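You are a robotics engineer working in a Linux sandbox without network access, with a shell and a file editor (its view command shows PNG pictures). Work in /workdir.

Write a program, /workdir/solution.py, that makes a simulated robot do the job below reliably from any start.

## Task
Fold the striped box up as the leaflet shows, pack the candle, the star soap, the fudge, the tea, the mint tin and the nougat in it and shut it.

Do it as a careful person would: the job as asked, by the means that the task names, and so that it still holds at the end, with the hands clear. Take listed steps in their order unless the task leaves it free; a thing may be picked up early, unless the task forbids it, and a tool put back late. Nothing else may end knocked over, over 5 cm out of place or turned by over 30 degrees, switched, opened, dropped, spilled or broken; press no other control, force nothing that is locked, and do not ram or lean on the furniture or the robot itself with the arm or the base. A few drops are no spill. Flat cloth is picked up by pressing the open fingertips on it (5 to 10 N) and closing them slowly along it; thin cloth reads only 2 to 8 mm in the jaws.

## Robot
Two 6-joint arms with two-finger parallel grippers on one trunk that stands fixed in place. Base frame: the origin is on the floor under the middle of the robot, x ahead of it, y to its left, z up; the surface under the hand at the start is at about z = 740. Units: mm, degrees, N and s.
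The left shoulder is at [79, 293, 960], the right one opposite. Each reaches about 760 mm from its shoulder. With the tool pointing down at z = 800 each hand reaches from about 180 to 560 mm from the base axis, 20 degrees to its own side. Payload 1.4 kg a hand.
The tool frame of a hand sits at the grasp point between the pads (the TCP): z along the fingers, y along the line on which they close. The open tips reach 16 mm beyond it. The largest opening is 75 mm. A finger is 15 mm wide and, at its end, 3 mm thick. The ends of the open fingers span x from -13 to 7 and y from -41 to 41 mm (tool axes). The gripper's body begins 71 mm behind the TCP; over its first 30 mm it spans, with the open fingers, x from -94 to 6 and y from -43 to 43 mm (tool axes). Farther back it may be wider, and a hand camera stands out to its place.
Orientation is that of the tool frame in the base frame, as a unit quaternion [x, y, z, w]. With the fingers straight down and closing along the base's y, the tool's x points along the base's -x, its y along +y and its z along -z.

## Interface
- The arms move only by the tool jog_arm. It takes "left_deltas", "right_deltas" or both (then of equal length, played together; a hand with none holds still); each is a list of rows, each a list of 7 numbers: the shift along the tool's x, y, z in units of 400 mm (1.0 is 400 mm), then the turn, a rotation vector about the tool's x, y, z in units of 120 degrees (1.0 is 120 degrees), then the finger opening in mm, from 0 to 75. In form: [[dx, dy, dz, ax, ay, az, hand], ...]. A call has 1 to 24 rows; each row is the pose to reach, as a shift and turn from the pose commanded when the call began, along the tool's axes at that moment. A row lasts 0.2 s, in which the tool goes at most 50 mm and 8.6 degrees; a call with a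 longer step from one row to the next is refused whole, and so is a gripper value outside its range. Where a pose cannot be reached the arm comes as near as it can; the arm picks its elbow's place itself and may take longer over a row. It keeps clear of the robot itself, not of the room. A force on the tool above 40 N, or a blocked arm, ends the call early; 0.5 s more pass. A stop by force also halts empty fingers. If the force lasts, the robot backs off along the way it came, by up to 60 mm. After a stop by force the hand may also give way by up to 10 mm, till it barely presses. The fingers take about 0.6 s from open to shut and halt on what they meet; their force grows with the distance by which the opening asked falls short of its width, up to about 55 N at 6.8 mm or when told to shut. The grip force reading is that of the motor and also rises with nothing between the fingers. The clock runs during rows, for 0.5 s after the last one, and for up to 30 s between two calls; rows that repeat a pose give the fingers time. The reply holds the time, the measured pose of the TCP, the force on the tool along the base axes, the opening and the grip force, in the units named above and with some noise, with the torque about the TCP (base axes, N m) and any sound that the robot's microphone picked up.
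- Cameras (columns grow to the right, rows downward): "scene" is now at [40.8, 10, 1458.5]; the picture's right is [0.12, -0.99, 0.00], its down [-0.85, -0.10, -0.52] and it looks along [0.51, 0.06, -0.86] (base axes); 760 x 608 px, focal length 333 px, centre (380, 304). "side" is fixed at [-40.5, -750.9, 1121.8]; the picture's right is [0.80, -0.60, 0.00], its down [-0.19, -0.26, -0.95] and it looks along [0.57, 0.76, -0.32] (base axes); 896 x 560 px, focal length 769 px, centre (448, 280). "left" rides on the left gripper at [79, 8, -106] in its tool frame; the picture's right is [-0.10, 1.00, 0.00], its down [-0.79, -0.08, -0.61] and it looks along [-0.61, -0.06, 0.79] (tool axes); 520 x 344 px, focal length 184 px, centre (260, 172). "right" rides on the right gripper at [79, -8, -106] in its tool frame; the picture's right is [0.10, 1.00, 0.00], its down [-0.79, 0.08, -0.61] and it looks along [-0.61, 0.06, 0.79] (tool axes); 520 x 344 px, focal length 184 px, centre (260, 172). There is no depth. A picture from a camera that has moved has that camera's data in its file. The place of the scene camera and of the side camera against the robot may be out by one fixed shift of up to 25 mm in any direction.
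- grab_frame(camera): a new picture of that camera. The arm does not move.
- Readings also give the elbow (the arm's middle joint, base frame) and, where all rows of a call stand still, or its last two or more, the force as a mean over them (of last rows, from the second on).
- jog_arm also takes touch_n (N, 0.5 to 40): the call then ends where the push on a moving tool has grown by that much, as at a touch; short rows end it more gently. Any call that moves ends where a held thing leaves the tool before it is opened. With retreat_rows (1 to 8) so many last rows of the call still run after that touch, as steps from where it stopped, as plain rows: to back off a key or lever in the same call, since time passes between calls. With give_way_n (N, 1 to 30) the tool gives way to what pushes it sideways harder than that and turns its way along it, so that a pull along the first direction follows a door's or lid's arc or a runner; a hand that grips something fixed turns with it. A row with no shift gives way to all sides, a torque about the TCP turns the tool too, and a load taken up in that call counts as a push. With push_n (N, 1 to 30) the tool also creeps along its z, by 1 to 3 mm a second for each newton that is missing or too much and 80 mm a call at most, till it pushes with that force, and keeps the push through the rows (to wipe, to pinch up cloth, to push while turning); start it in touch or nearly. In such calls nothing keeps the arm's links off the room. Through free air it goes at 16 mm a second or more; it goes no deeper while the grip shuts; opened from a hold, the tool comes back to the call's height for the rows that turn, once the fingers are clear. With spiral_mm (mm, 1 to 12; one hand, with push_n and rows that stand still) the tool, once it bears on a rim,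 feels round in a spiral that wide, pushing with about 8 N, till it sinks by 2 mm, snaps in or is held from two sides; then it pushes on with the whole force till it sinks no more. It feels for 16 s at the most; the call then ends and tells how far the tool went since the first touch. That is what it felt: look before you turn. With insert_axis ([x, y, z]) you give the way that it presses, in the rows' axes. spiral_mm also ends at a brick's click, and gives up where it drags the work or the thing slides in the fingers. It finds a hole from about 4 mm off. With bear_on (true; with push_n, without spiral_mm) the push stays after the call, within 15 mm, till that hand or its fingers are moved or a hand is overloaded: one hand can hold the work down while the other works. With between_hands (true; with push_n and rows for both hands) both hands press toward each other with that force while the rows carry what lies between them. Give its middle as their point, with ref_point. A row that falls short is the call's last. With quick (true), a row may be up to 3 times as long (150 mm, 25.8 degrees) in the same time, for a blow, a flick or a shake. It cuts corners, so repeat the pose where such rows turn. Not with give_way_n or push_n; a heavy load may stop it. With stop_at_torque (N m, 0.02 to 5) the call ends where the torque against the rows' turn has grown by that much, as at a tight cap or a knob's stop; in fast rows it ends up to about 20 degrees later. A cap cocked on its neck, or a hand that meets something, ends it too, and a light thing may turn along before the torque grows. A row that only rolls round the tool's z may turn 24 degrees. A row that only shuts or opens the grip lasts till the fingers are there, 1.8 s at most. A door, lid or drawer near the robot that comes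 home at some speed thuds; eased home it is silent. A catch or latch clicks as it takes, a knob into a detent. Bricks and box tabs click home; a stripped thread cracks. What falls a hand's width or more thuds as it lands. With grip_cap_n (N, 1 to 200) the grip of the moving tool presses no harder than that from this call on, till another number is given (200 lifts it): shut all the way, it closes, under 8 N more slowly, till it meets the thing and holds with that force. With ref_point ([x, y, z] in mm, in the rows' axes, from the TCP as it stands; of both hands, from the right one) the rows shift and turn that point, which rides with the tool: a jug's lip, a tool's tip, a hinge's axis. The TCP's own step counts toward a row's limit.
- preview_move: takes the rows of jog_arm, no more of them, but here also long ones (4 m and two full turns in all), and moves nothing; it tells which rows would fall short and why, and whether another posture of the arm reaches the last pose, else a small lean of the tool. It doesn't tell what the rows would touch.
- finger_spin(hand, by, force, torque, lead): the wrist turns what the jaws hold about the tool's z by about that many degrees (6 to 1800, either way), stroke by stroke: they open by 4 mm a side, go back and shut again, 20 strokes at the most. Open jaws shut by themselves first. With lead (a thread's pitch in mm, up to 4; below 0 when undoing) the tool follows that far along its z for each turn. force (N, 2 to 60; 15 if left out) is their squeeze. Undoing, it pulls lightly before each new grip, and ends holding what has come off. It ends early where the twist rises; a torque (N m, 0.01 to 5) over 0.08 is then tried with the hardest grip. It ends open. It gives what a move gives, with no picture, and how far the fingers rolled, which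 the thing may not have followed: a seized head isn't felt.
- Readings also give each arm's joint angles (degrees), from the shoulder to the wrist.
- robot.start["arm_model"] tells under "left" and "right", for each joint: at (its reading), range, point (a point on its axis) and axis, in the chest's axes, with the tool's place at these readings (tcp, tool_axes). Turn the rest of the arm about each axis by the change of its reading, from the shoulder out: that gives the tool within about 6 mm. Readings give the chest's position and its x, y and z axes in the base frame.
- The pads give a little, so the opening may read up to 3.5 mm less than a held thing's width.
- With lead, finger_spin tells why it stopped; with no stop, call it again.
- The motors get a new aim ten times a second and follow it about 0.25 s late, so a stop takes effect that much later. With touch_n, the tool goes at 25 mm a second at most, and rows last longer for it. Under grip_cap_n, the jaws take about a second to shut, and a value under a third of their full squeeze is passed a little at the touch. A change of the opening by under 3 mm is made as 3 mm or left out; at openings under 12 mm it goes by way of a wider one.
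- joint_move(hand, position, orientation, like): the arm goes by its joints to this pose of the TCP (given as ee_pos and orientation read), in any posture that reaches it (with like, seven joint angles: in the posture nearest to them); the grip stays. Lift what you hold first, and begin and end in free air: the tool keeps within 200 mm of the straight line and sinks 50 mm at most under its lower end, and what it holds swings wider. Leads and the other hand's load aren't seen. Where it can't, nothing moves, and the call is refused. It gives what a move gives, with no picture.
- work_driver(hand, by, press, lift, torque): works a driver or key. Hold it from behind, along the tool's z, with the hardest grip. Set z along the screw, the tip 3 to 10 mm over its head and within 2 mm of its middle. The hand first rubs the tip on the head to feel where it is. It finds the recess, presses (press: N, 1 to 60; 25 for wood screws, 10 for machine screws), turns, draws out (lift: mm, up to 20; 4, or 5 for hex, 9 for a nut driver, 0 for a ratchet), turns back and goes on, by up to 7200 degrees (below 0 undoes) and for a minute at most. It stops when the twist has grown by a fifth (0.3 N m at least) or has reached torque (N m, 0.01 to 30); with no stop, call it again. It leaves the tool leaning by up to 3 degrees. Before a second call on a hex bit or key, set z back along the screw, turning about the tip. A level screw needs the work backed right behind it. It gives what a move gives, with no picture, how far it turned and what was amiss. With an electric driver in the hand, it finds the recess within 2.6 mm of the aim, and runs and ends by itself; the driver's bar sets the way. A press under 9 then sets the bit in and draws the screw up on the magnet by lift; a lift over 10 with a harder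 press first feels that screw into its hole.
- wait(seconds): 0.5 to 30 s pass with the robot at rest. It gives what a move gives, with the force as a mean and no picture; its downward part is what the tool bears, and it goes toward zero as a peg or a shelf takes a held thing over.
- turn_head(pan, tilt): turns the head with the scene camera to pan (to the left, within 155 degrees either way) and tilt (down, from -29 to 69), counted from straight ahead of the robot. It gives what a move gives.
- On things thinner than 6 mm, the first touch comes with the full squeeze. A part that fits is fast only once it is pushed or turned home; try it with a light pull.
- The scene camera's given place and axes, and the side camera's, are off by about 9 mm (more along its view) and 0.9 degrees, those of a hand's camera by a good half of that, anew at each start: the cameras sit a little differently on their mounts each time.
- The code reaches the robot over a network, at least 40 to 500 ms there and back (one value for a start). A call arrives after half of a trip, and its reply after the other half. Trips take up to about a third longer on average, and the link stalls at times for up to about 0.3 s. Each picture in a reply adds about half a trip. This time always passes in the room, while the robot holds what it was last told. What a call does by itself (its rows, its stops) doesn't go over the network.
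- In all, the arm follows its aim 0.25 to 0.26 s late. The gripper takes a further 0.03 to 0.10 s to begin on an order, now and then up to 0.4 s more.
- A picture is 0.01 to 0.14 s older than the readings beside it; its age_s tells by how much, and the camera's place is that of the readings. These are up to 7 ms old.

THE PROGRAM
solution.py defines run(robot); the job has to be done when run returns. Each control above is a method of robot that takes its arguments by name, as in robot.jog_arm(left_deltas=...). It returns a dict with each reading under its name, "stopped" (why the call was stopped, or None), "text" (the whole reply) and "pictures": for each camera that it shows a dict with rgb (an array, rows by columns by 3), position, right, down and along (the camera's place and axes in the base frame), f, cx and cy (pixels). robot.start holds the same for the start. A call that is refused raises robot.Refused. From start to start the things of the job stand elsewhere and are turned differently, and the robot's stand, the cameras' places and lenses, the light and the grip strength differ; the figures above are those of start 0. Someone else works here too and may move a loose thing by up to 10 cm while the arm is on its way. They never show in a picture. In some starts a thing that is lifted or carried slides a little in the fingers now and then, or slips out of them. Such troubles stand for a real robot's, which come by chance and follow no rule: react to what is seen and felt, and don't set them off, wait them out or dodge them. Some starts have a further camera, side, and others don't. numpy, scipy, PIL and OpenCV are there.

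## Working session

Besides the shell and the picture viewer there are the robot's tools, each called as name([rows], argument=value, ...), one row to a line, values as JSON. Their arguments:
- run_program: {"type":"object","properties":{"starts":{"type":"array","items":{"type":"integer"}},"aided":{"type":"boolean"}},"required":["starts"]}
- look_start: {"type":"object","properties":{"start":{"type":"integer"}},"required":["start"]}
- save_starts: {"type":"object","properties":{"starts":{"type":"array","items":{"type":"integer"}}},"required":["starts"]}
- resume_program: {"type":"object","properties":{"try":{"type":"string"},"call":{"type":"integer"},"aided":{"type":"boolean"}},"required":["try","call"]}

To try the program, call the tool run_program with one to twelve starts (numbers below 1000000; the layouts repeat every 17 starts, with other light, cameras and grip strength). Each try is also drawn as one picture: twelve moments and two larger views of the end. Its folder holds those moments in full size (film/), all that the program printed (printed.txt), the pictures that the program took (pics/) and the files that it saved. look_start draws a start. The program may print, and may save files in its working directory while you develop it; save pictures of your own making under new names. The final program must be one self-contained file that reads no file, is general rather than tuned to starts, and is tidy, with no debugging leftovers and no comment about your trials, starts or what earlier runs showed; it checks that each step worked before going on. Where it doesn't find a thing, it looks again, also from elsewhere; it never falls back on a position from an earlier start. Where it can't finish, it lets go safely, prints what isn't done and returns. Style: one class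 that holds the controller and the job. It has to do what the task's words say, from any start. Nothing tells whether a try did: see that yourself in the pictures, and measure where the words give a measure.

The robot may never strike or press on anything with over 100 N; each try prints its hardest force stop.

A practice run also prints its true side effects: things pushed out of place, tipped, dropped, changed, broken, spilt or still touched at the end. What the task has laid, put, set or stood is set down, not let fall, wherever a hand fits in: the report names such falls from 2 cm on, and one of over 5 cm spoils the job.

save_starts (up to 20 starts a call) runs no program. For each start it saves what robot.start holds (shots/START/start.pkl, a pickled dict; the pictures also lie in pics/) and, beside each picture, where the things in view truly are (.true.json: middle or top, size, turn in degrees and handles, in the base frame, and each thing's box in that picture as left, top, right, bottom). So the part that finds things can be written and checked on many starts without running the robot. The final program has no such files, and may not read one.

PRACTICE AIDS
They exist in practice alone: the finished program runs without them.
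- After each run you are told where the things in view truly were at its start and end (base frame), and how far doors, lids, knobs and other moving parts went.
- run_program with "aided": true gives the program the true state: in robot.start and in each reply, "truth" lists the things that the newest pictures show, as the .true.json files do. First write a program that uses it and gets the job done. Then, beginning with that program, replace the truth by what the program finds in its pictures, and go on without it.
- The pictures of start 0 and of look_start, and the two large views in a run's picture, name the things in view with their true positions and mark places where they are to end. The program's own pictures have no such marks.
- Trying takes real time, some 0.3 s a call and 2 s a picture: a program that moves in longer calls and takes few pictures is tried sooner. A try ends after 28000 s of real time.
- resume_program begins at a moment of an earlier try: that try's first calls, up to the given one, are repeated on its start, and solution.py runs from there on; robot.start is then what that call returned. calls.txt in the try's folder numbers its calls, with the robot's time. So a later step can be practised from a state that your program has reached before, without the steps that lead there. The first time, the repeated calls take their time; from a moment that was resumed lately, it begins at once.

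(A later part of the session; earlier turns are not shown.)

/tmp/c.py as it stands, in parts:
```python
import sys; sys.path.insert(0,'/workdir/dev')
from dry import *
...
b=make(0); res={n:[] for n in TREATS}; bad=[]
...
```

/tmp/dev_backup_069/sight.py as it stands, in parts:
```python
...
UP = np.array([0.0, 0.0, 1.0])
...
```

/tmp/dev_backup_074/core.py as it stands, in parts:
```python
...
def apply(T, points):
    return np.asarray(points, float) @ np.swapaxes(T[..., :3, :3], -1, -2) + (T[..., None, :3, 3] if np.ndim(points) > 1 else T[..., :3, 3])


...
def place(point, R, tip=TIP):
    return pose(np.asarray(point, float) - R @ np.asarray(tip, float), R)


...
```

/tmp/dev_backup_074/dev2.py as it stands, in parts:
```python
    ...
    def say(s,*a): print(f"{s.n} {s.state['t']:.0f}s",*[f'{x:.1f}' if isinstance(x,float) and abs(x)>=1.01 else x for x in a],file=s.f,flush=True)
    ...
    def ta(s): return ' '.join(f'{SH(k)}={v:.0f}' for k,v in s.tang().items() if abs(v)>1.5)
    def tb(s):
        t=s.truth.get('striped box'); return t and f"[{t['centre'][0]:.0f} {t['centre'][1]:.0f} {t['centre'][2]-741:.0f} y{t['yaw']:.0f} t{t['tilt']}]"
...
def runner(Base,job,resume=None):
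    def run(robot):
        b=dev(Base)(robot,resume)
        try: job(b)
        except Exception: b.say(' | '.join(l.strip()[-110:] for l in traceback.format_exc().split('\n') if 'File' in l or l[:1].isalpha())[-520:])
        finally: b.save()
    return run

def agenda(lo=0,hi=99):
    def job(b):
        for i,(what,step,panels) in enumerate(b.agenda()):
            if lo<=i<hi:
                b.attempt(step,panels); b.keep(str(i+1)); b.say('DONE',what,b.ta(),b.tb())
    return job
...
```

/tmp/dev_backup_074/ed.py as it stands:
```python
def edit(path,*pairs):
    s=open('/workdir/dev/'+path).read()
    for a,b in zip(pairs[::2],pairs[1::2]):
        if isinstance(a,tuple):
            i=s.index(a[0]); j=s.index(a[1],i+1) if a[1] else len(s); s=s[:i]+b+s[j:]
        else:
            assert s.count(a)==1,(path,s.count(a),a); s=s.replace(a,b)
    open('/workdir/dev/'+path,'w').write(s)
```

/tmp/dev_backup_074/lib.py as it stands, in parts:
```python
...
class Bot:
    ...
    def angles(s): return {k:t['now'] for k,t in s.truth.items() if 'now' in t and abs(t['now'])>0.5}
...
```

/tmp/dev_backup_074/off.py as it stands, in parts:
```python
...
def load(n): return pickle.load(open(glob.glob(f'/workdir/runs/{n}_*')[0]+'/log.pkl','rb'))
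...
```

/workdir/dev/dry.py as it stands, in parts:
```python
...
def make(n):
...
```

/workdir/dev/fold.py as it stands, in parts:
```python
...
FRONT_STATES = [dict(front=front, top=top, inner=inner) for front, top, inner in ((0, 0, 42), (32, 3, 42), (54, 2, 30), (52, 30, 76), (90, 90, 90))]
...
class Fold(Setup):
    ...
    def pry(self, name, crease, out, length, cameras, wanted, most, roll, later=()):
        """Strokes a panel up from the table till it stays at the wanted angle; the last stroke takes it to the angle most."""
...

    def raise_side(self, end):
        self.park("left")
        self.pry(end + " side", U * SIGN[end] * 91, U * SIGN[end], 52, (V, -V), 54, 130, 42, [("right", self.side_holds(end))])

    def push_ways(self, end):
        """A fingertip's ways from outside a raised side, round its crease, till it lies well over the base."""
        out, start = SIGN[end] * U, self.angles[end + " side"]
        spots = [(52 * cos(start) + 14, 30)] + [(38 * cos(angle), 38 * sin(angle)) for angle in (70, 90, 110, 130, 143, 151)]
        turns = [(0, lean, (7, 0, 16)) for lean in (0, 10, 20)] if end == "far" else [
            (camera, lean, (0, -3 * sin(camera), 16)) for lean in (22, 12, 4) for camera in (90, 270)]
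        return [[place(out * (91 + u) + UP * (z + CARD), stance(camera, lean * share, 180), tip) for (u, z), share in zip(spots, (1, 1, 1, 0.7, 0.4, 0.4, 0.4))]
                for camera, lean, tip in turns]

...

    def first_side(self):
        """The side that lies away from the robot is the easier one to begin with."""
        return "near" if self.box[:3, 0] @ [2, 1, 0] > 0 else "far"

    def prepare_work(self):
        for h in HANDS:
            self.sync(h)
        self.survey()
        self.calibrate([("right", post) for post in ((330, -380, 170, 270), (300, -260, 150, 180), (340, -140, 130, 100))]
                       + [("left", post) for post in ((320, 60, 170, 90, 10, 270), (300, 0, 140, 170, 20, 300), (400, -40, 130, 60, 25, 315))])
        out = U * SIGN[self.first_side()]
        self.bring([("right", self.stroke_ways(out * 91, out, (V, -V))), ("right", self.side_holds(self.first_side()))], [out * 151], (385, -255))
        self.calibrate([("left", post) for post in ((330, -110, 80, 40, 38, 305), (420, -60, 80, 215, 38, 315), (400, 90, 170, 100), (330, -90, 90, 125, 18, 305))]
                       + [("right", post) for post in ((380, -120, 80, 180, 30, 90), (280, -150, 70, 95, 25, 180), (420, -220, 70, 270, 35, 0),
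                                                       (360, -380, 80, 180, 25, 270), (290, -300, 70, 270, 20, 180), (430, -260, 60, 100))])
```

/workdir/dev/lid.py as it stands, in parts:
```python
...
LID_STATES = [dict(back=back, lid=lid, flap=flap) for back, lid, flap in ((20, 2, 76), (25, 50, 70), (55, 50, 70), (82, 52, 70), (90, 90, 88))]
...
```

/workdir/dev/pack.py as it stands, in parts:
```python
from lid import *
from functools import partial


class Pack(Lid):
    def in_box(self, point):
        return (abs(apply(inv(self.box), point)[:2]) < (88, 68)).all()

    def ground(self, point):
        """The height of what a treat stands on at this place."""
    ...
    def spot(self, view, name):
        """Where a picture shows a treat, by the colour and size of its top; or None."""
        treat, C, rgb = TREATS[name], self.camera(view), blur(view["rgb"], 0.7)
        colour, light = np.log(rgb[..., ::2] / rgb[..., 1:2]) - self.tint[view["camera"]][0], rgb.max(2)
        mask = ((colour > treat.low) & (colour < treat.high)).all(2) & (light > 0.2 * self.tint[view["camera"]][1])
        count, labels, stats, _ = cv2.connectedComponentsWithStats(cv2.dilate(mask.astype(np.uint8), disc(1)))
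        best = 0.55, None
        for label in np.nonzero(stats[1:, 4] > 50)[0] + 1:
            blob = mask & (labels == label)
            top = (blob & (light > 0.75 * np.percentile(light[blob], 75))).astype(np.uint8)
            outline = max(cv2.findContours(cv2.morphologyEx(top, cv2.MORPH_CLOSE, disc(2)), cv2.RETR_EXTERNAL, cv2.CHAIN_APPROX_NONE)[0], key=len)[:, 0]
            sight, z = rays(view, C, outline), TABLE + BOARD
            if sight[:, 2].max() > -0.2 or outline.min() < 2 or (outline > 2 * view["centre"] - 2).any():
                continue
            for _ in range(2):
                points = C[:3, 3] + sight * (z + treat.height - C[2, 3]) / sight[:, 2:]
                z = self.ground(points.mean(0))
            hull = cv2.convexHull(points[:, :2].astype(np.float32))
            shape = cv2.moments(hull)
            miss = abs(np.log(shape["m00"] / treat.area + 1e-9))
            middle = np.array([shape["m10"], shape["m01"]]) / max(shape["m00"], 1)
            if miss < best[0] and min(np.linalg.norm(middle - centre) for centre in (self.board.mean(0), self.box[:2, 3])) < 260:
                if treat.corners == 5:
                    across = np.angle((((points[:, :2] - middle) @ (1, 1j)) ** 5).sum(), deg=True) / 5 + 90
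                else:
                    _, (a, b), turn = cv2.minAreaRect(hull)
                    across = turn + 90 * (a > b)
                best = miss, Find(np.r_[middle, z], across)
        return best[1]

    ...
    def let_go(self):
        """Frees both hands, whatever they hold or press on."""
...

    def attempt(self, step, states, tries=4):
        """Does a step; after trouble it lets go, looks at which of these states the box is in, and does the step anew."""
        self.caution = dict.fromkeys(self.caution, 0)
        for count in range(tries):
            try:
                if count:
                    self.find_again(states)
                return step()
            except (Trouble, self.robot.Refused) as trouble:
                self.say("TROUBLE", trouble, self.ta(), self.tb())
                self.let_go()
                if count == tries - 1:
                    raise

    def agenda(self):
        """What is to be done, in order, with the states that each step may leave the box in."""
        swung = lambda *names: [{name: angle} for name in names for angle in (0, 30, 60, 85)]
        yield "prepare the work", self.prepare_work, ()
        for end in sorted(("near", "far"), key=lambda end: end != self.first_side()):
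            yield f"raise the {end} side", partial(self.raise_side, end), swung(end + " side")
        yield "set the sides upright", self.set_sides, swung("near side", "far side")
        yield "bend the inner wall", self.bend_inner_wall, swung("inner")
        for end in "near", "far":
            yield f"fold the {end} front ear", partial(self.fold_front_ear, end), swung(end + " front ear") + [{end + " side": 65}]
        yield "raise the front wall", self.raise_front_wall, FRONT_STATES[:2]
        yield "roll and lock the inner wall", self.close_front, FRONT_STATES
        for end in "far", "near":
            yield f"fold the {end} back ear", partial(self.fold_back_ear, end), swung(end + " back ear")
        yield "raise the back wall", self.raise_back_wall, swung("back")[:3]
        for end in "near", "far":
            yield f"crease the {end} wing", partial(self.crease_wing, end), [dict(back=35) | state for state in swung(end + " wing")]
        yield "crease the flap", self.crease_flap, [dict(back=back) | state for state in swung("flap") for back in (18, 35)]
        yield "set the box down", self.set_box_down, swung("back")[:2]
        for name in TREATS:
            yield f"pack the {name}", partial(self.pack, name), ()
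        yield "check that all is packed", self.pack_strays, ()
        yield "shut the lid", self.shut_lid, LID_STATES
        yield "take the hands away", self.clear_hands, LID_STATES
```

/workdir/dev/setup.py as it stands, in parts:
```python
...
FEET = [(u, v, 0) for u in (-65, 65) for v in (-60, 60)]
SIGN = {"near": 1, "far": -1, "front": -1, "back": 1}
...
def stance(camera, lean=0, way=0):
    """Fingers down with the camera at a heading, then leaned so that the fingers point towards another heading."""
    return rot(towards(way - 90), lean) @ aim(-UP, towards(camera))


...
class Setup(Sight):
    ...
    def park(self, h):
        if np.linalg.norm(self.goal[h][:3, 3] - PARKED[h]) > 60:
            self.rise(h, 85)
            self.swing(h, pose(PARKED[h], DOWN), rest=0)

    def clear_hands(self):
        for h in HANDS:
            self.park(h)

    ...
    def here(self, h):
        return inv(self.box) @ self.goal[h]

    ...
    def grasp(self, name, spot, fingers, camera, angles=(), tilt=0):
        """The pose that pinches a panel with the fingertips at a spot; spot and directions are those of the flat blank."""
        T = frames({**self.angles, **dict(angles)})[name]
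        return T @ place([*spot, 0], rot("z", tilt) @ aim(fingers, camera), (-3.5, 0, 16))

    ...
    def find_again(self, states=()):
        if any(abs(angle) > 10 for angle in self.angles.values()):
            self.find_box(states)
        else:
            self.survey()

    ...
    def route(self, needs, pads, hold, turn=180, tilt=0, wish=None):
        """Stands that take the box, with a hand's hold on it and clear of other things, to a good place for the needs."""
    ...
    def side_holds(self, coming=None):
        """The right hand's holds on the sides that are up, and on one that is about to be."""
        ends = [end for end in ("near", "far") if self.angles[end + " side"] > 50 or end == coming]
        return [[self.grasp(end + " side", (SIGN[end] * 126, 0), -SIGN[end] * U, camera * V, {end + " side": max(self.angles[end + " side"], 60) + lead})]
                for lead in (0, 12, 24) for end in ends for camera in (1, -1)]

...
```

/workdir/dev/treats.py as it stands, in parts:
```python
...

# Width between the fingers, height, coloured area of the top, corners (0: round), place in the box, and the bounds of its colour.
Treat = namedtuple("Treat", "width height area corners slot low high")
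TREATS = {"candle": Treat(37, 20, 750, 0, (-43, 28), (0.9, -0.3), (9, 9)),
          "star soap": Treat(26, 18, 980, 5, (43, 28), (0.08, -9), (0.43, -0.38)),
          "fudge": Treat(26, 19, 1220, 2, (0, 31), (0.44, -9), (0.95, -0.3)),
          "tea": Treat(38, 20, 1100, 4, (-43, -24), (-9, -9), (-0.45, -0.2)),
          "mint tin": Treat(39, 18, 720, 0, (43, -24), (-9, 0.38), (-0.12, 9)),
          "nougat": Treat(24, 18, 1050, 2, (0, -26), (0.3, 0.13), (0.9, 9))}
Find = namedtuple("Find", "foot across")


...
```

```bash
cd /workdir; python - <<'EOF_PY'
import sys; sys.path.insert(0,'/workdir/dev')
from ed import edit
edit('treats.py',
('# Width between','Find ='),
'''# Width between the fingers, height, coloured area of the top, corners (0: round), place in the box,
# and the bounds of its colour and its least brightness, both relative to the table's.
Treat = namedtuple("Treat", "width height area corners slot low high light")
TREATS = {"candle": Treat(37, 20, 750, 0, (-43, 28), (0.9, -0.3), (9, 9), 0.2),
          "star soap": Treat(26, 18, 980, 5, (43, 28), (0.08, -9), (0.43, -0.38), 0.8),
          "fudge": Treat(26, 19, 1220, 2, (0, 31), (0.44, -9), (0.95, -0.3), 0.2),
          "tea": Treat(38, 20, 1100, 4, (-43, -24), (-9, -9), (-0.45, -0.2), 0.2),
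          "mint tin": Treat(39, 18, 720, 0, (43, -24), (-9, 0.38), (-0.12, 9), 0.2),
          "nougat": Treat(24, 18, 1050, 2, (0, -26), (0.3, 0.13), (0.9, 9), 0.2)}
''')
edit('pack.py','(light > 0.2 * self.tint[view["camera"]][1])','(light > treat.light * self.tint[view["camera"]][1])',
('    def attempt(self',None),
'''    def attempt(self, step, states, tries=4):
        """Does a step; after trouble it lets go, looks at which of these states the box is in, and does the step anew."""
        self.caution = dict.fromkeys(self.caution, 0)
        for count in range(tries):
            try:
                if count:
                    self.find_again(states)
                step()
                return True
            except Exception as trouble:
                self.say("TROUBLE", repr(trouble), self.ta(), self.tb())
                print(f"Trouble: {trouble}")
                self.let_go()
        return False

    def agenda(self):
        """What is to be done, in order, with the states that each step may leave the box in."""
        yield "prepare the work", self.prepare_work, ()
        yield "raise the sides", self.raise_sides, swung("near side", "far side")
        yield "set the sides upright", self.set_sides, swung("near side", "far side")
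        yield "bend the inner wall", self.bend_inner_wall, swung("inner")
        for end in "near", "far":
            yield f"fold the {end} front ear", partial(self.fold_front_ear, end), swung(end + " front ear") + [{end + " side": 65}]
        yield "raise the front wall", self.raise_front_wall, FRONT_STATES[:2]
        yield "roll and lock the inner wall", self.close_front, FRONT_STATES
        for end in "far", "near":
            yield f"fold the {end} back ear", partial(self.fold_back_ear, end), swung(end + " back ear")
        yield "raise the back wall", self.raise_back_wall, swung("back")[:3]
        for end in "near", "far":
            yield f"crease the {end} wing", partial(self.crease_wing, end), [dict(back=35) | state for state in swung(end + " wing")]
        yield "crease the flap", self.crease_flap, [dict(back=back) | state for state in swung("flap") for back in (18, 35)]
        yield "set the box down", self.set_box_down, swung("back")[:2]
        for name in TREATS:
            yield f"pack the {name}", partial(self.pack, name), ()
        yield "check that all is packed", self.pack_strays, ()
        yield "shut the lid", self.shut_lid, LID_STATES
        yield "take the hands away", self.clear_hands, LID_STATES

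    def work(self):
        agenda = list(self.agenda())
        for done, (what, step, states) in enumerate(agenda):
            print(f"Next: {what}")
            if not self.attempt(step, states):
                with suppress(Trouble, self.robot.Refused):
                    self.clear_hands()
                print("Not done:", ", ".join(what for what, *_ in agenda[done:]))
                return
        print("The box is folded, packed and shut.")
''',
'''from functools import partial

''','''from functools import partial


def swung(*names):
    """States with one of these panels at an angle from flat to upright."""
    return [{name: angle} for name in names for angle in (0, 30, 60, 85)]

''')
edit('fold.py',
('    def raise_side(self, end):','    def push_ways'),
'''    def first_side(self):
        """The side that lies away from the robot is the easier one to begin with."""
        return "near" if self.box[:3, 0] @ [2, 1, 0] > 0 else "far"

    def raise_sides(self):
        self.park("left")
        for end in sorted(("near", "far"), key=lambda end: end != self.first_side()):
            if self.angles[end + " side"] <= 54:
                self.pry(end + " side", U * SIGN[end] * 91, U * SIGN[end], 52, (V, -V), 54, 130, 42, [("right", self.side_holds(end))])

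''',
'''    def first_side(self):
        """The side that lies away from the robot is the easier one to begin with."""
        return "near" if self.box[:3, 0] @ [2, 1, 0] > 0 else "far"

    def prepare_work(self):''','''    def prepare_work(self):''')
edit('dev2.py','''                b.attempt(step,panels); b.keep''','''                if not b.attempt(step,panels): b.say('GAVE UP'); return
                b.keep''')
EOF_PY
python dev/lint.py | grep -v top; sed -i 's/07\[45\]_/075_/' /tmp/c.py; python /tmp/c.py; python -m black --version; python -m yapf --version; python -m autopep8 --version; python --version; awk 'length>140' dev/{core,sight,setup,fold,treats,lid,pack}.py | wc -l;  awk 'length>120' dev/{core,sight,setup,fold,treats,lid,pack}.py | wc -l
```

```text
pack unused work
candle 182 [ 56.  58.  74. 101.]
star soap 152 [ 94.  98. 106. 142.]
fudge 163 [62. 67. 77. 95.]
tea 154 [48. 50. 56. 74.]
mint tin 134 [ 59.  65.  77. 103.]
nougat 141 [ 78.  82.  95. 132.]
54:530 left star soap r1.03 err22 d190 IN
54:558 left mint tin r0.67 err23 d208 IN
54:563 left mint tin r1.11 err23 d308 IN
56:556 scene star soap r1.37 err45 d865 
56:557 scene star soap r1.38 err45 d865 
56:559 left star soap r1.22 err41 d226 
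56:560 scene star soap r1.32 err45 d865 
Python 3.13.15
49
134
python3.13: No module named black
python3.13: No module named yapf
python3.13: No module named autopep8
```

```bash
cd /workdir; cat > solution.py <<'EOF_PY'
import sys; sys.path.insert(0,'/workdir/dev')
from dev2 import *
from pack import *
run=runner(Pack,agenda(0))
EOF_PY
export OMP_NUM_THREADS=1; (python dev/dry.py 57:075 2 > /tmp/d1.txt 2>&1 &  python dev/dry.py 61:075 15 > /tmp/d2.txt 2>&1; wait); cat /tmp/d1.txt /tmp/d2.txt
```

```text
== 57:075 edge 210 ok 55s
   ssu 393,-303,186 s25 t1 | rfw 343,-253,166 s27 t1 | cnw 380,-193,146 s15 t1 | cfw 359,-154,136 s27 t1 | cf 399,-204,156 s27 t8 | sbd 379,-174,176 s14 t1
== 2 edge 333 ok 69s
   pw 423,-246,167 s30 t110 | rs 423,-246,127 s25 t1 | ssu 453,-256,187 s25 t1 | rfw 423,-226,177 s18 t1 | cnw 429,-196,147 s15 t1 | cfw 438,-167,137 s15 t1 | cf 418,-217,157 s25 t1 | sbd 418,-127,177 s14 t1
== 61:075 edge 195 ok 47s
   raliw 416,-245,182 s25 t1 | cnw 404,-205,142 s18 t1 | cfw 352,-135,142 s27 t1 | cf 362,-155,162 s25 t1 | sbd 402,-115,182 s25 t1
== 15 edge 186 FAIL crease the near wing: there is no place for the box where the hands can work on it 74s
   pw 271,-294,173 s10 t4 | rs 391,-414,223 s25 t1 | ssu 431,-434,223 s10 t1 | fnfe 421,-444,213 s14 t1 | rfw 301,-254,173 s18 t1 | raliw 321,-244,163 s10 t4 | fnbe 321,-294,193 s25 t1 | rbw 331,-204,173 s10 t1 | rbw 341,-204,163 s10 t13
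```

```bash
cd /workdir; cat > /tmp/c2.py <<'EOF_PY'
import sys; sys.path.insert(0,'/workdir/dev')
from dry import *
import setup
b=make(15)
for what,step,_ in b.agenda():
    b.what=what
    if what=='crease the near wing': break
    step()
pickle.dump({k:v for k,v in b.__dict__.items() if k!='robot'},open('/tmp/b15.pkl','wb'))
EOF_PY
cat > /tmp/c3.py <<'EOF_PY'
import sys; sys.path.insert(0,'/workdir/dev')
from dry import *
b=make(15); b.__dict__.update(pickle.load(open('/tmp/b15.pkl','rb'))); b.angles['back']=30
print(b.board, apply(b.here('left'),TIP))
name,s,most='near wing',1,154
W=lambda tilts,most=154:[[b.grasp(name, (s * 124, 221), -V, -s * U, {name: turn}, -s * tilt) for turn in np.linspace(0, most, 22)] for tilt in tilts]
free,clear=b.free,b.clear
for tag,ways,tilt,extra,u in [('25',W((25,15,9)),25,0,None),('33',W((25,15,9)),33,0,None),('33+8',W((25,15,9)),33,8,None),('33+16',W((25,15,9)),33,16,None),('42',W((25,15,9)),42,0,None),('33 146',W((25,15,9),146),33,0,None),('33 t35',W((35,0)),33,0,None),('u20',W((25,15,9)),33,0,20),('u55',W((25,15,9)),33,0,55)]:
    b.free,b.clear=free+extra,clear+extra; b.out=[]
    hold=b.here('left') if u is None else place([u, -67, 24], rot("y", 24) @ stance(0), (-3.5, 0, 16))
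    try: b.route([("right",ways,hold)],FEET,("left",[[hold]]),70,tilt); o=b.out[0]; print('  ',tag,o[4],round(o[5]),o[7],round(o[9]),round(o[11]))
    except Trouble: print('  ',tag,'none')
EOF_PY
python /tmp/c2.py; python /tmp/c3.py
```

```text
[[305. -43.]
 [241. 199.]
 [386. 236.]
 [449.  -5.]] [ 23. -67.  23.]
   25 none
   33 none
   33+8 [ 334. -197.] 143 8 10 11
   33+16 [ 334. -197.] 143 29 15 1
   42 none
   33 146 none
   33 t35 [ 284. -177.] 143 6 10 27
   u20 none
   u55 [ 324. -207.] 143 2 10 27
```

```bash
cd /workdir; ls; ls dev; wc -l dev/*.py; cat solution.py
```

```text
dev
pics
runs
shots
solution.py
start0
state
v
L
M
O
S
__pycache__
cal0.py
cal1.py
cal2.py
cal3.py
cal4.py
cals.pkl
core.py
dev2.py
dry.py
dv.py
ed.py
ev.py
evfit.py
evs.py
exp.py
fold.py
fold_old.txt
lg.py
lib.py
lid.py
lint.py
model.py
mont.py
off.py
ov.py
pack.py
setup.py
setup_old.txt
sight.py
st.py
tr.py
treats.py
variants.json
    26 dev/cal0.py
    27 dev/cal1.py
    31 dev/cal2.py
    57 dev/cal3.py
    61 dev/cal4.py
   280 dev/core.py
    66 dev/dev2.py
    58 dev/dry.py
    46 dev/dv.py
     8 dev/ed.py
    16 dev/ev.py
    24 dev/evfit.py
    26 dev/evs.py
    41 dev/exp.py
   297 dev/fold.py
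    16 dev/lg.py
   110 dev/lib.py
   162 dev/lid.py
    24 dev/lint.py
    84 dev/model.py
    18 dev/mont.py
    23 dev/off.py
    20 dev/ov.py
   203 dev/pack.py
   525 dev/setup.py
   312 dev/sight.py
    28 dev/st.py
    11 dev/tr.py
    21 dev/treats.py
  2621 total
import sys; sys.path.insert(0,'/workdir/dev')
from dev2 import *
from pack import *
run=runner(Pack,agenda(0))
```

```bash
cd /workdir/dev; cat core.py
```

```text
import re
from contextlib import suppress

import cv2
import numpy as np
from scipy.spatial.transform import Rotation

HANDS = ("left", "right")
U, V, UP = np.eye(3)
TIP = np.array([0.0, 0.0, 16.0])
DOWN = np.diag([-1.0, 1.0, -1.0])
JOINTS = [0, 1, 3, 4, 5, 6]
STIFFNESS = np.array([220.0, 350.0, 190.0, 22.0, 14.0, 11.0])
SAG = np.array([0.0, 0.08, 0.03, 0.55, 0.9, 0.0])
# Balls that outline an arm where it has to keep clear of the robot: in the frames of the hand, of each finger, of the wrist and of the forearm.
FINGER = [(4, 3, 15, 3), (0, 13, -11, 5), (2, 25, -55, 5), (-46, 24, -33, 4), (-91, 21, -55, 7)]
HULL = [[(x, side * y, z, r) for x, y, z, r in ((-11, 37, -79, 8), (-48, 39, -85, 4), (-87, 41, -75, 6), (89, 17, -127, 3)) for side in (1, -1)]
        + [(-101, 0, -85, 6), (98, 0, -120, 7), (70, 0, -125, 6), (29, 0, -122, 6), (-46, 0, -147, 28)],
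        FINGER, [(x, -y, z, r) for x, y, z, r in FINGER],
        [(4, 0, -3, 29), (-73, 0, 7, 31), (-30, 0, -9, 30), (-73, 0, -22, 29), (-2, 0, -71, 48)],
        [(21, 5, 17, 27), (-13, -8, 19, 32), (0, 5, -33, 40), (0, 13, -79, 31), (0, 18, -143, 34), (0, 6, -200, 35), (0, 0, -252, 50)]]
HULL_RADII = np.concatenate(HULL)[:, 3]


def pose(p=(0, 0, 0), R=np.eye(3)):
    T = np.zeros(np.broadcast_shapes(np.shape(p)[:-1], R.shape[:-2]) + (4, 4))
    T[..., :3, :3], T[..., :3, 3], T[..., 3, 3] = R, p, 1
    return T


def dot(a, b):
    return (a * b).sum(-1, keepdims=True)


def cross(a, b):
    return a[..., [1, 2, 0]] * b[..., [2, 0, 1]] - a[..., [2, 0, 1]] * b[..., [1, 2, 0]]


def unit(v):
    v = np.asarray(v, float)
    return v / np.linalg.norm(v, axis=-1, keepdims=True)


def rot(axis, degrees):
    axis = np.eye(3)["xyz".index(axis)] if isinstance(axis, str) else unit(axis)
    return cv2.Rodrigues(axis * np.radians(degrees))[0]


def rotvec(R):
    return np.degrees(Rotation.from_matrix(R).as_rotvec())


def inv(T):
    return pose(-T[:3, :3].T @ T[:3, 3], T[:3, :3].T)


def apply(T, points):
    return np.asarray(points, float) @ np.swapaxes(T[..., :3, :3], -1, -2) + (T[..., None, :3, 3] if np.ndim(points) > 1 else T[..., :3, 3])


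def about(point, axis, degrees):
    R = rot(axis, degrees)
    return pose(np.asarray(point, float) - R @ point, R)


def twist(x):
    return pose(x[:3], cv2.Rodrigues(np.radians(np.asarray(x[3:6], float)))[0])


def blend(A, B, share):
    turn = Rotation.from_matrix(A[:3, :3].T @ B[:3, :3]).as_rotvec() * share
    return pose(A[:3, 3] + share * (B[:3, 3] - A[:3, 3]), A[:3, :3] @ cv2.Rodrigues(turn)[0])


def steps(A, B, shift, turn):
    D = inv(A) @ B
    return int(np.ceil(max(np.linalg.norm(D[:3, 3]) / shift, np.linalg.norm(rotvec(D[:3, :3])) / turn, 0.01)))


def aim(fingers, camera):
    z = unit(fingers)
    x = unit(np.asarray(camera, float) - z * (z @ camera))
    return np.c_[x, np.cross(z, x), z]


def place(point, R, tip=TIP):
    return pose(np.asarray(point, float) - R @ np.asarray(tip, float), R)


def sin(degrees):
    return np.sin(np.radians(degrees))


def cos(degrees):
    return np.cos(np.radians(degrees))


def atan(y, x):
    return np.degrees(np.arctan2(y, x))


def acos(x):
    return np.degrees(np.arccos(np.clip(x, -1, 1)))


class Trouble(Exception):
    """A step didn't work."""


class Cramped(Trouble):
    """There is no place on the table for a step."""


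class Core:
    def __init__(self, robot, model=None):
        self.robot = robot
        self.state = robot.start
        self.clicks = 0
        self.carrying = False
        self.caution = {"body": 0, "other arm": 0}
        model = model or robot.start["arm_model"]
        self.arm = {h: self.read_arm(model[h], robot.start["chest position"]) for h in HANDS}
        self.offset = {h: np.zeros(6) for h in HANDS}
        self.sent = {h: self.reading(h) for h in HANDS}
        self.grip = {h: 75.0 for h in HANDS}
        self.load = {h: np.zeros(3) for h in HANDS}
        self.goal = {h: self.hand(h) for h in HANDS}

    @staticmethod
    def read_arm(model, chest):
        at = np.array(model["at"])[JOINTS]
        p = np.array(model["point"])[JOINTS] + [0, 0, round(chest[2], -1)]
        axes = unit(np.array(model["axis"])[JOINTS])
        wrist = p[5] + axes[5] * ((p[4] - p[5]) @ axes[5])
        out = unit(np.r_[p[3, :2] - p[0, :2], 0])
        fore = p[3] - p[2]
        tcp = np.array(model["tcp"]) + [0, 0, round(chest[2], -1)]
        return dict(base=np.r_[p[0, :2], p[1, 2]], shoulder=(p[1] - p[0]) @ out,
                    upper=np.linalg.norm(p[2] - p[1]), fore=np.linalg.norm(fore),
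                    kink=atan(fore @ out, fore[2]) - at[1] - at[2],
                    neck=np.linalg.norm(wrist - p[3]), wrist=np.array(model["tool_axes"]) @ (wrist - tcp),
                    range=np.array(model["range"])[JOINTS])

    def chain(self, h, q):
        """The hand's pose, and a point and an axis for each joint, at these joint angles."""
        a, (turn, lift, bend, bow, swing, roll) = self.arm[h], np.moveaxis(q, -1, 0)[..., None]
        out, left = cos(turn) * U + sin(turn) * V, cos(turn) * V - sin(turn) * U
        lean = lambda angle: sin(angle) * out + cos(angle) * UP
        pitch = lift + bend + bow
        shoulder = a["base"] + a["shoulder"] * out
        elbow = shoulder + a["upper"] * lean(lift)
        knuckle = elbow + a["fore"] * lean(lift + bend + a["kink"])
        wrist = knuckle + a["neck"] * lean(pitch)
        z, pivot = lean(pitch) * sin(swing) + left * cos(swing), lean(pitch + 90)
        x = pivot * cos(roll) + cross(z, pivot) * sin(roll)
        R = np.stack([x, cross(z, x), z], -1)
        return (pose(wrist - R @ a["wrist"], R), np.stack([a["base"] + 0 * z, shoulder, elbow, knuckle, wrist, wrist], -2),
                np.stack([UP + 0 * z, left, left, left, pivot, z], -2))

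    def solve(self, h, T):
        """The joint angles for a pose; one that is too far away gets an elbow beyond its range."""
        a, x, z = self.arm[h], T[..., :3, 0], T[..., :3, 2]
        w = apply(T, a["wrist"]) - a["base"]
        turn = atan(dot(w, V), dot(w, U))
        out, left = cos(turn) * U + sin(turn) * V, cos(turn) * V - sin(turn) * U
        pitch = atan(dot(z, out), dot(z, UP)) % 360
        r, s = dot(w, out) - a["shoulder"] - a["neck"] * sin(pitch), dot(w, UP) - a["neck"] * cos(pitch)
        c = (r * r + s * s - a["upper"] ** 2 - a["fore"] ** 2) / (2 * a["upper"] * a["fore"])
        bend = acos(c) - 1000 * np.maximum(c - 0.94, 0)
        lift = atan(r, s) - atan(a["fore"] * sin(bend), a["upper"] + a["fore"] * cos(bend))
        pivot = cos(pitch) * out - sin(pitch) * UP
        roll = atan(dot(x, cross(z, pivot)), dot(x, pivot))
        return np.concatenate([turn, lift, bend - a["kink"], pitch - lift - bend + a["kink"], acos(dot(z, left)), roll], -1)

    def margin(self, h, q):
        low, high = self.arm[h]["range"].T
        return np.minimum(np.minimum(q - low, high - q).min(-1), q[..., 2] + self.arm[h]["kink"] - 20)

    def torques(self, h, q, force):
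        """What the arm's weight, and a force at the fingertips, put on each joint (N m)."""
        T, points, axes = self.chain(h, q)
        torque = lambda point, push: dot(cross(point[..., None, :] - points, push[..., None, :]), axes)[..., 0] / 1000
        masses = [(1, points[..., 1:3, :].mean(-2), 1.3), (2, points[..., 2:4, :].mean(-2), 1.0),
                  (4, points[..., 4, :], 0.85), (5, apply(T, [-40, 0, -90]), 0.65)]
        return sum((np.arange(6) <= j) * torque(middle, -9.8 * mass * UP) for j, middle, mass in masses), torque(apply(T, TIP), force)

    def true_pose(self, h, read):
        q = self.solve(h, read)
        return self.chain(h, q + self.offset[h] + SAG * self.torques(h, q, 0 * UP)[0])[0]

    def command(self, h, T, force=0 * UP):
        q = self.solve(h, T)
        weight, push = self.torques(h, q, force)
        q = q - self.offset[h] - SAG * weight + np.degrees(push / STIFFNESS)
        return self.chain(h, q)[0], q

    def within_reach(self, h, T, force, width):
        """The command for a true pose; at the edge of its reach, or close to the robot, the hand turns about its fingertips as little as need be."""
        for turns, room in ([0], 3), (range(2, 13, 2), 3), (range(0, 31, 2), -np.inf):
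            C, q = self.command(h, np.array([about(apply(T, TIP), axis, turn) @ T for turn in turns for axis in (U, V, UP, -U, -V, -UP)]), force)
            good = (self.margin(h, q) > 0.5) & (self.body_gap(self.hull(h, q, width), HULL_RADII) > room + self.caution["body"])
            if good.any():
                return C[good.argmax()]
        raise Trouble(f"the {h} hand can't reach {T[:3, 3].round()}")

    def reading(self, h):
        return pose(self.state[h + "_ee_pos"], Rotation.from_quat(self.state[h + "_orientation"]).as_matrix())

    def hand(self, h):
        return self.true_pose(h, self.reading(h))

    def force(self, h):
        return np.array(self.state.get(h + "_mean force", self.state[h + "_wrist_force"]))

    def call(self, name, **args):
        reply = getattr(self.robot, name)(**args)
        if "t" in reply:
            self.state = reply
            self.clicks += sum(line.count("click") for line in reply["text"].splitlines() if line.startswith("heard"))
        return reply

    def play(self, rows, grips=None, **options):
        """Runs lists of commanded poses, one list a hand. Raises Trouble where they are cut short."""
        count = max(map(len, rows.values()))
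        fill = lambda items: list(items) + list(items[-1:]) * (count - len(items))
        todo = {h: list(zip(fill(poses), fill((grips or {}).get(h) or [self.grip[h]]))) for h, poses in rows.items()}
        while any(todo.values()):
            gap, args = max(steps(self.sent[h], todo[h][0][0], 49, 8.5) for h in rows), {}
            for h in rows:
                T, width = todo[h][0]
                todo[h] = [(blend(self.sent[h], T, k / gap), width) for k in range(1, gap)] + todo[h]
                deltas = [(inv(self.sent[h]) @ T, width) for T, width in todo[h][:24]]
                args[h + "_deltas"] = [[*map(float, D[:3, 3] / 400), *map(float, rotvec(D[:3, :3]) / 120), float(np.clip(w, 0, 75))] for D, w in deltas]
            reply = self.call("jog_arm", **args, **options)
            why = reply["stopped"] or next((line for line in reply["text"].splitlines() if "out of reach" in line or "blocked" in line), None)
            for h in rows:
                T, self.grip[h] = todo[h][:24][-1]
                self.sent[h] = self.reading(h) if why else T
            for h in HANDS if why else ():
                self.sync(h)
            done = 24
            if why and "held thing left" in why and not self.carrying:
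                done = min(int(re.search(r"row (\d+)", reply["text"]).group(1)), *map(len, todo.values())) - 1
            elif why:
                self.caution = {part: extra + 3 * (part in why) for part, extra in self.caution.items()}
                for h in rows:
                    self.goal[h], self.load[h], self.grip[h] = self.true_pose(h, self.sent[h]), np.zeros(3), self.state[h + "_width"]
                raise Trouble(why)
            todo = {h: left[done:] for h, left in todo.items()}
        return reply

    def plan(self, h, path, grip=None, force=None, step=40, turn=7.5):
        """Rows through true poses in straight lines; grip and force (the push, base axes) hold for the end or for each pose."""
        path = [path] if isinstance(path, np.ndarray) and path.ndim == 2 else list(path)
        force = np.zeros(3) if force is None else np.asarray(force, float)
        forces = force if force.ndim == 2 else np.linspace(self.load[h], force, len(path) + 1)[1:]
        gradual = np.ndim(grip) > 0
        grips = grip if gradual else [self.grip[h] if grip is None else grip] * len(path)
        rows, widths = [self.sent[h]], []
        last, push, width = self.goal[h], self.load[h], self.grip[h]
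        for T, next_push, next_width in zip(path, forces, grips):
            count = steps(last, T, step, turn)
            for share in np.arange(1, count + 1) / count:
                C = self.within_reach(h, blend(last, T, share), push + share * (next_push - push), max(width, next_width))
                parts = steps(rows[-1], C, 48, 8.4)
                rows += [blend(rows[-1], C, k / parts) for k in range(1, parts + 1)]
                widths += [width + share * (next_width - width) if gradual else next_width] * parts
            last, push, width = T, next_push, next_width
        self.goal[h], self.load[h] = last, push
        return rows[1:], widths

    def move(self, h, path, grip=None, force=None, step=40, turn=7.5, rest=0, **options):
        rows, widths = self.plan(h, path, grip, force, step, turn)
        return self.play({h: rows + rows[-1:] * rest}, {h: widths}, **options)

    def sync(self, h):
        """Makes the robot's commanded pose the one that the program keeps."""
        T = self.sent[h]
        with suppress(self.robot.Refused):
            self.call("joint_move", hand=h, position=T[:3, 3].tolist(), orientation=Rotation.from_matrix(T[:3, :3]).as_quat().tolist())
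```

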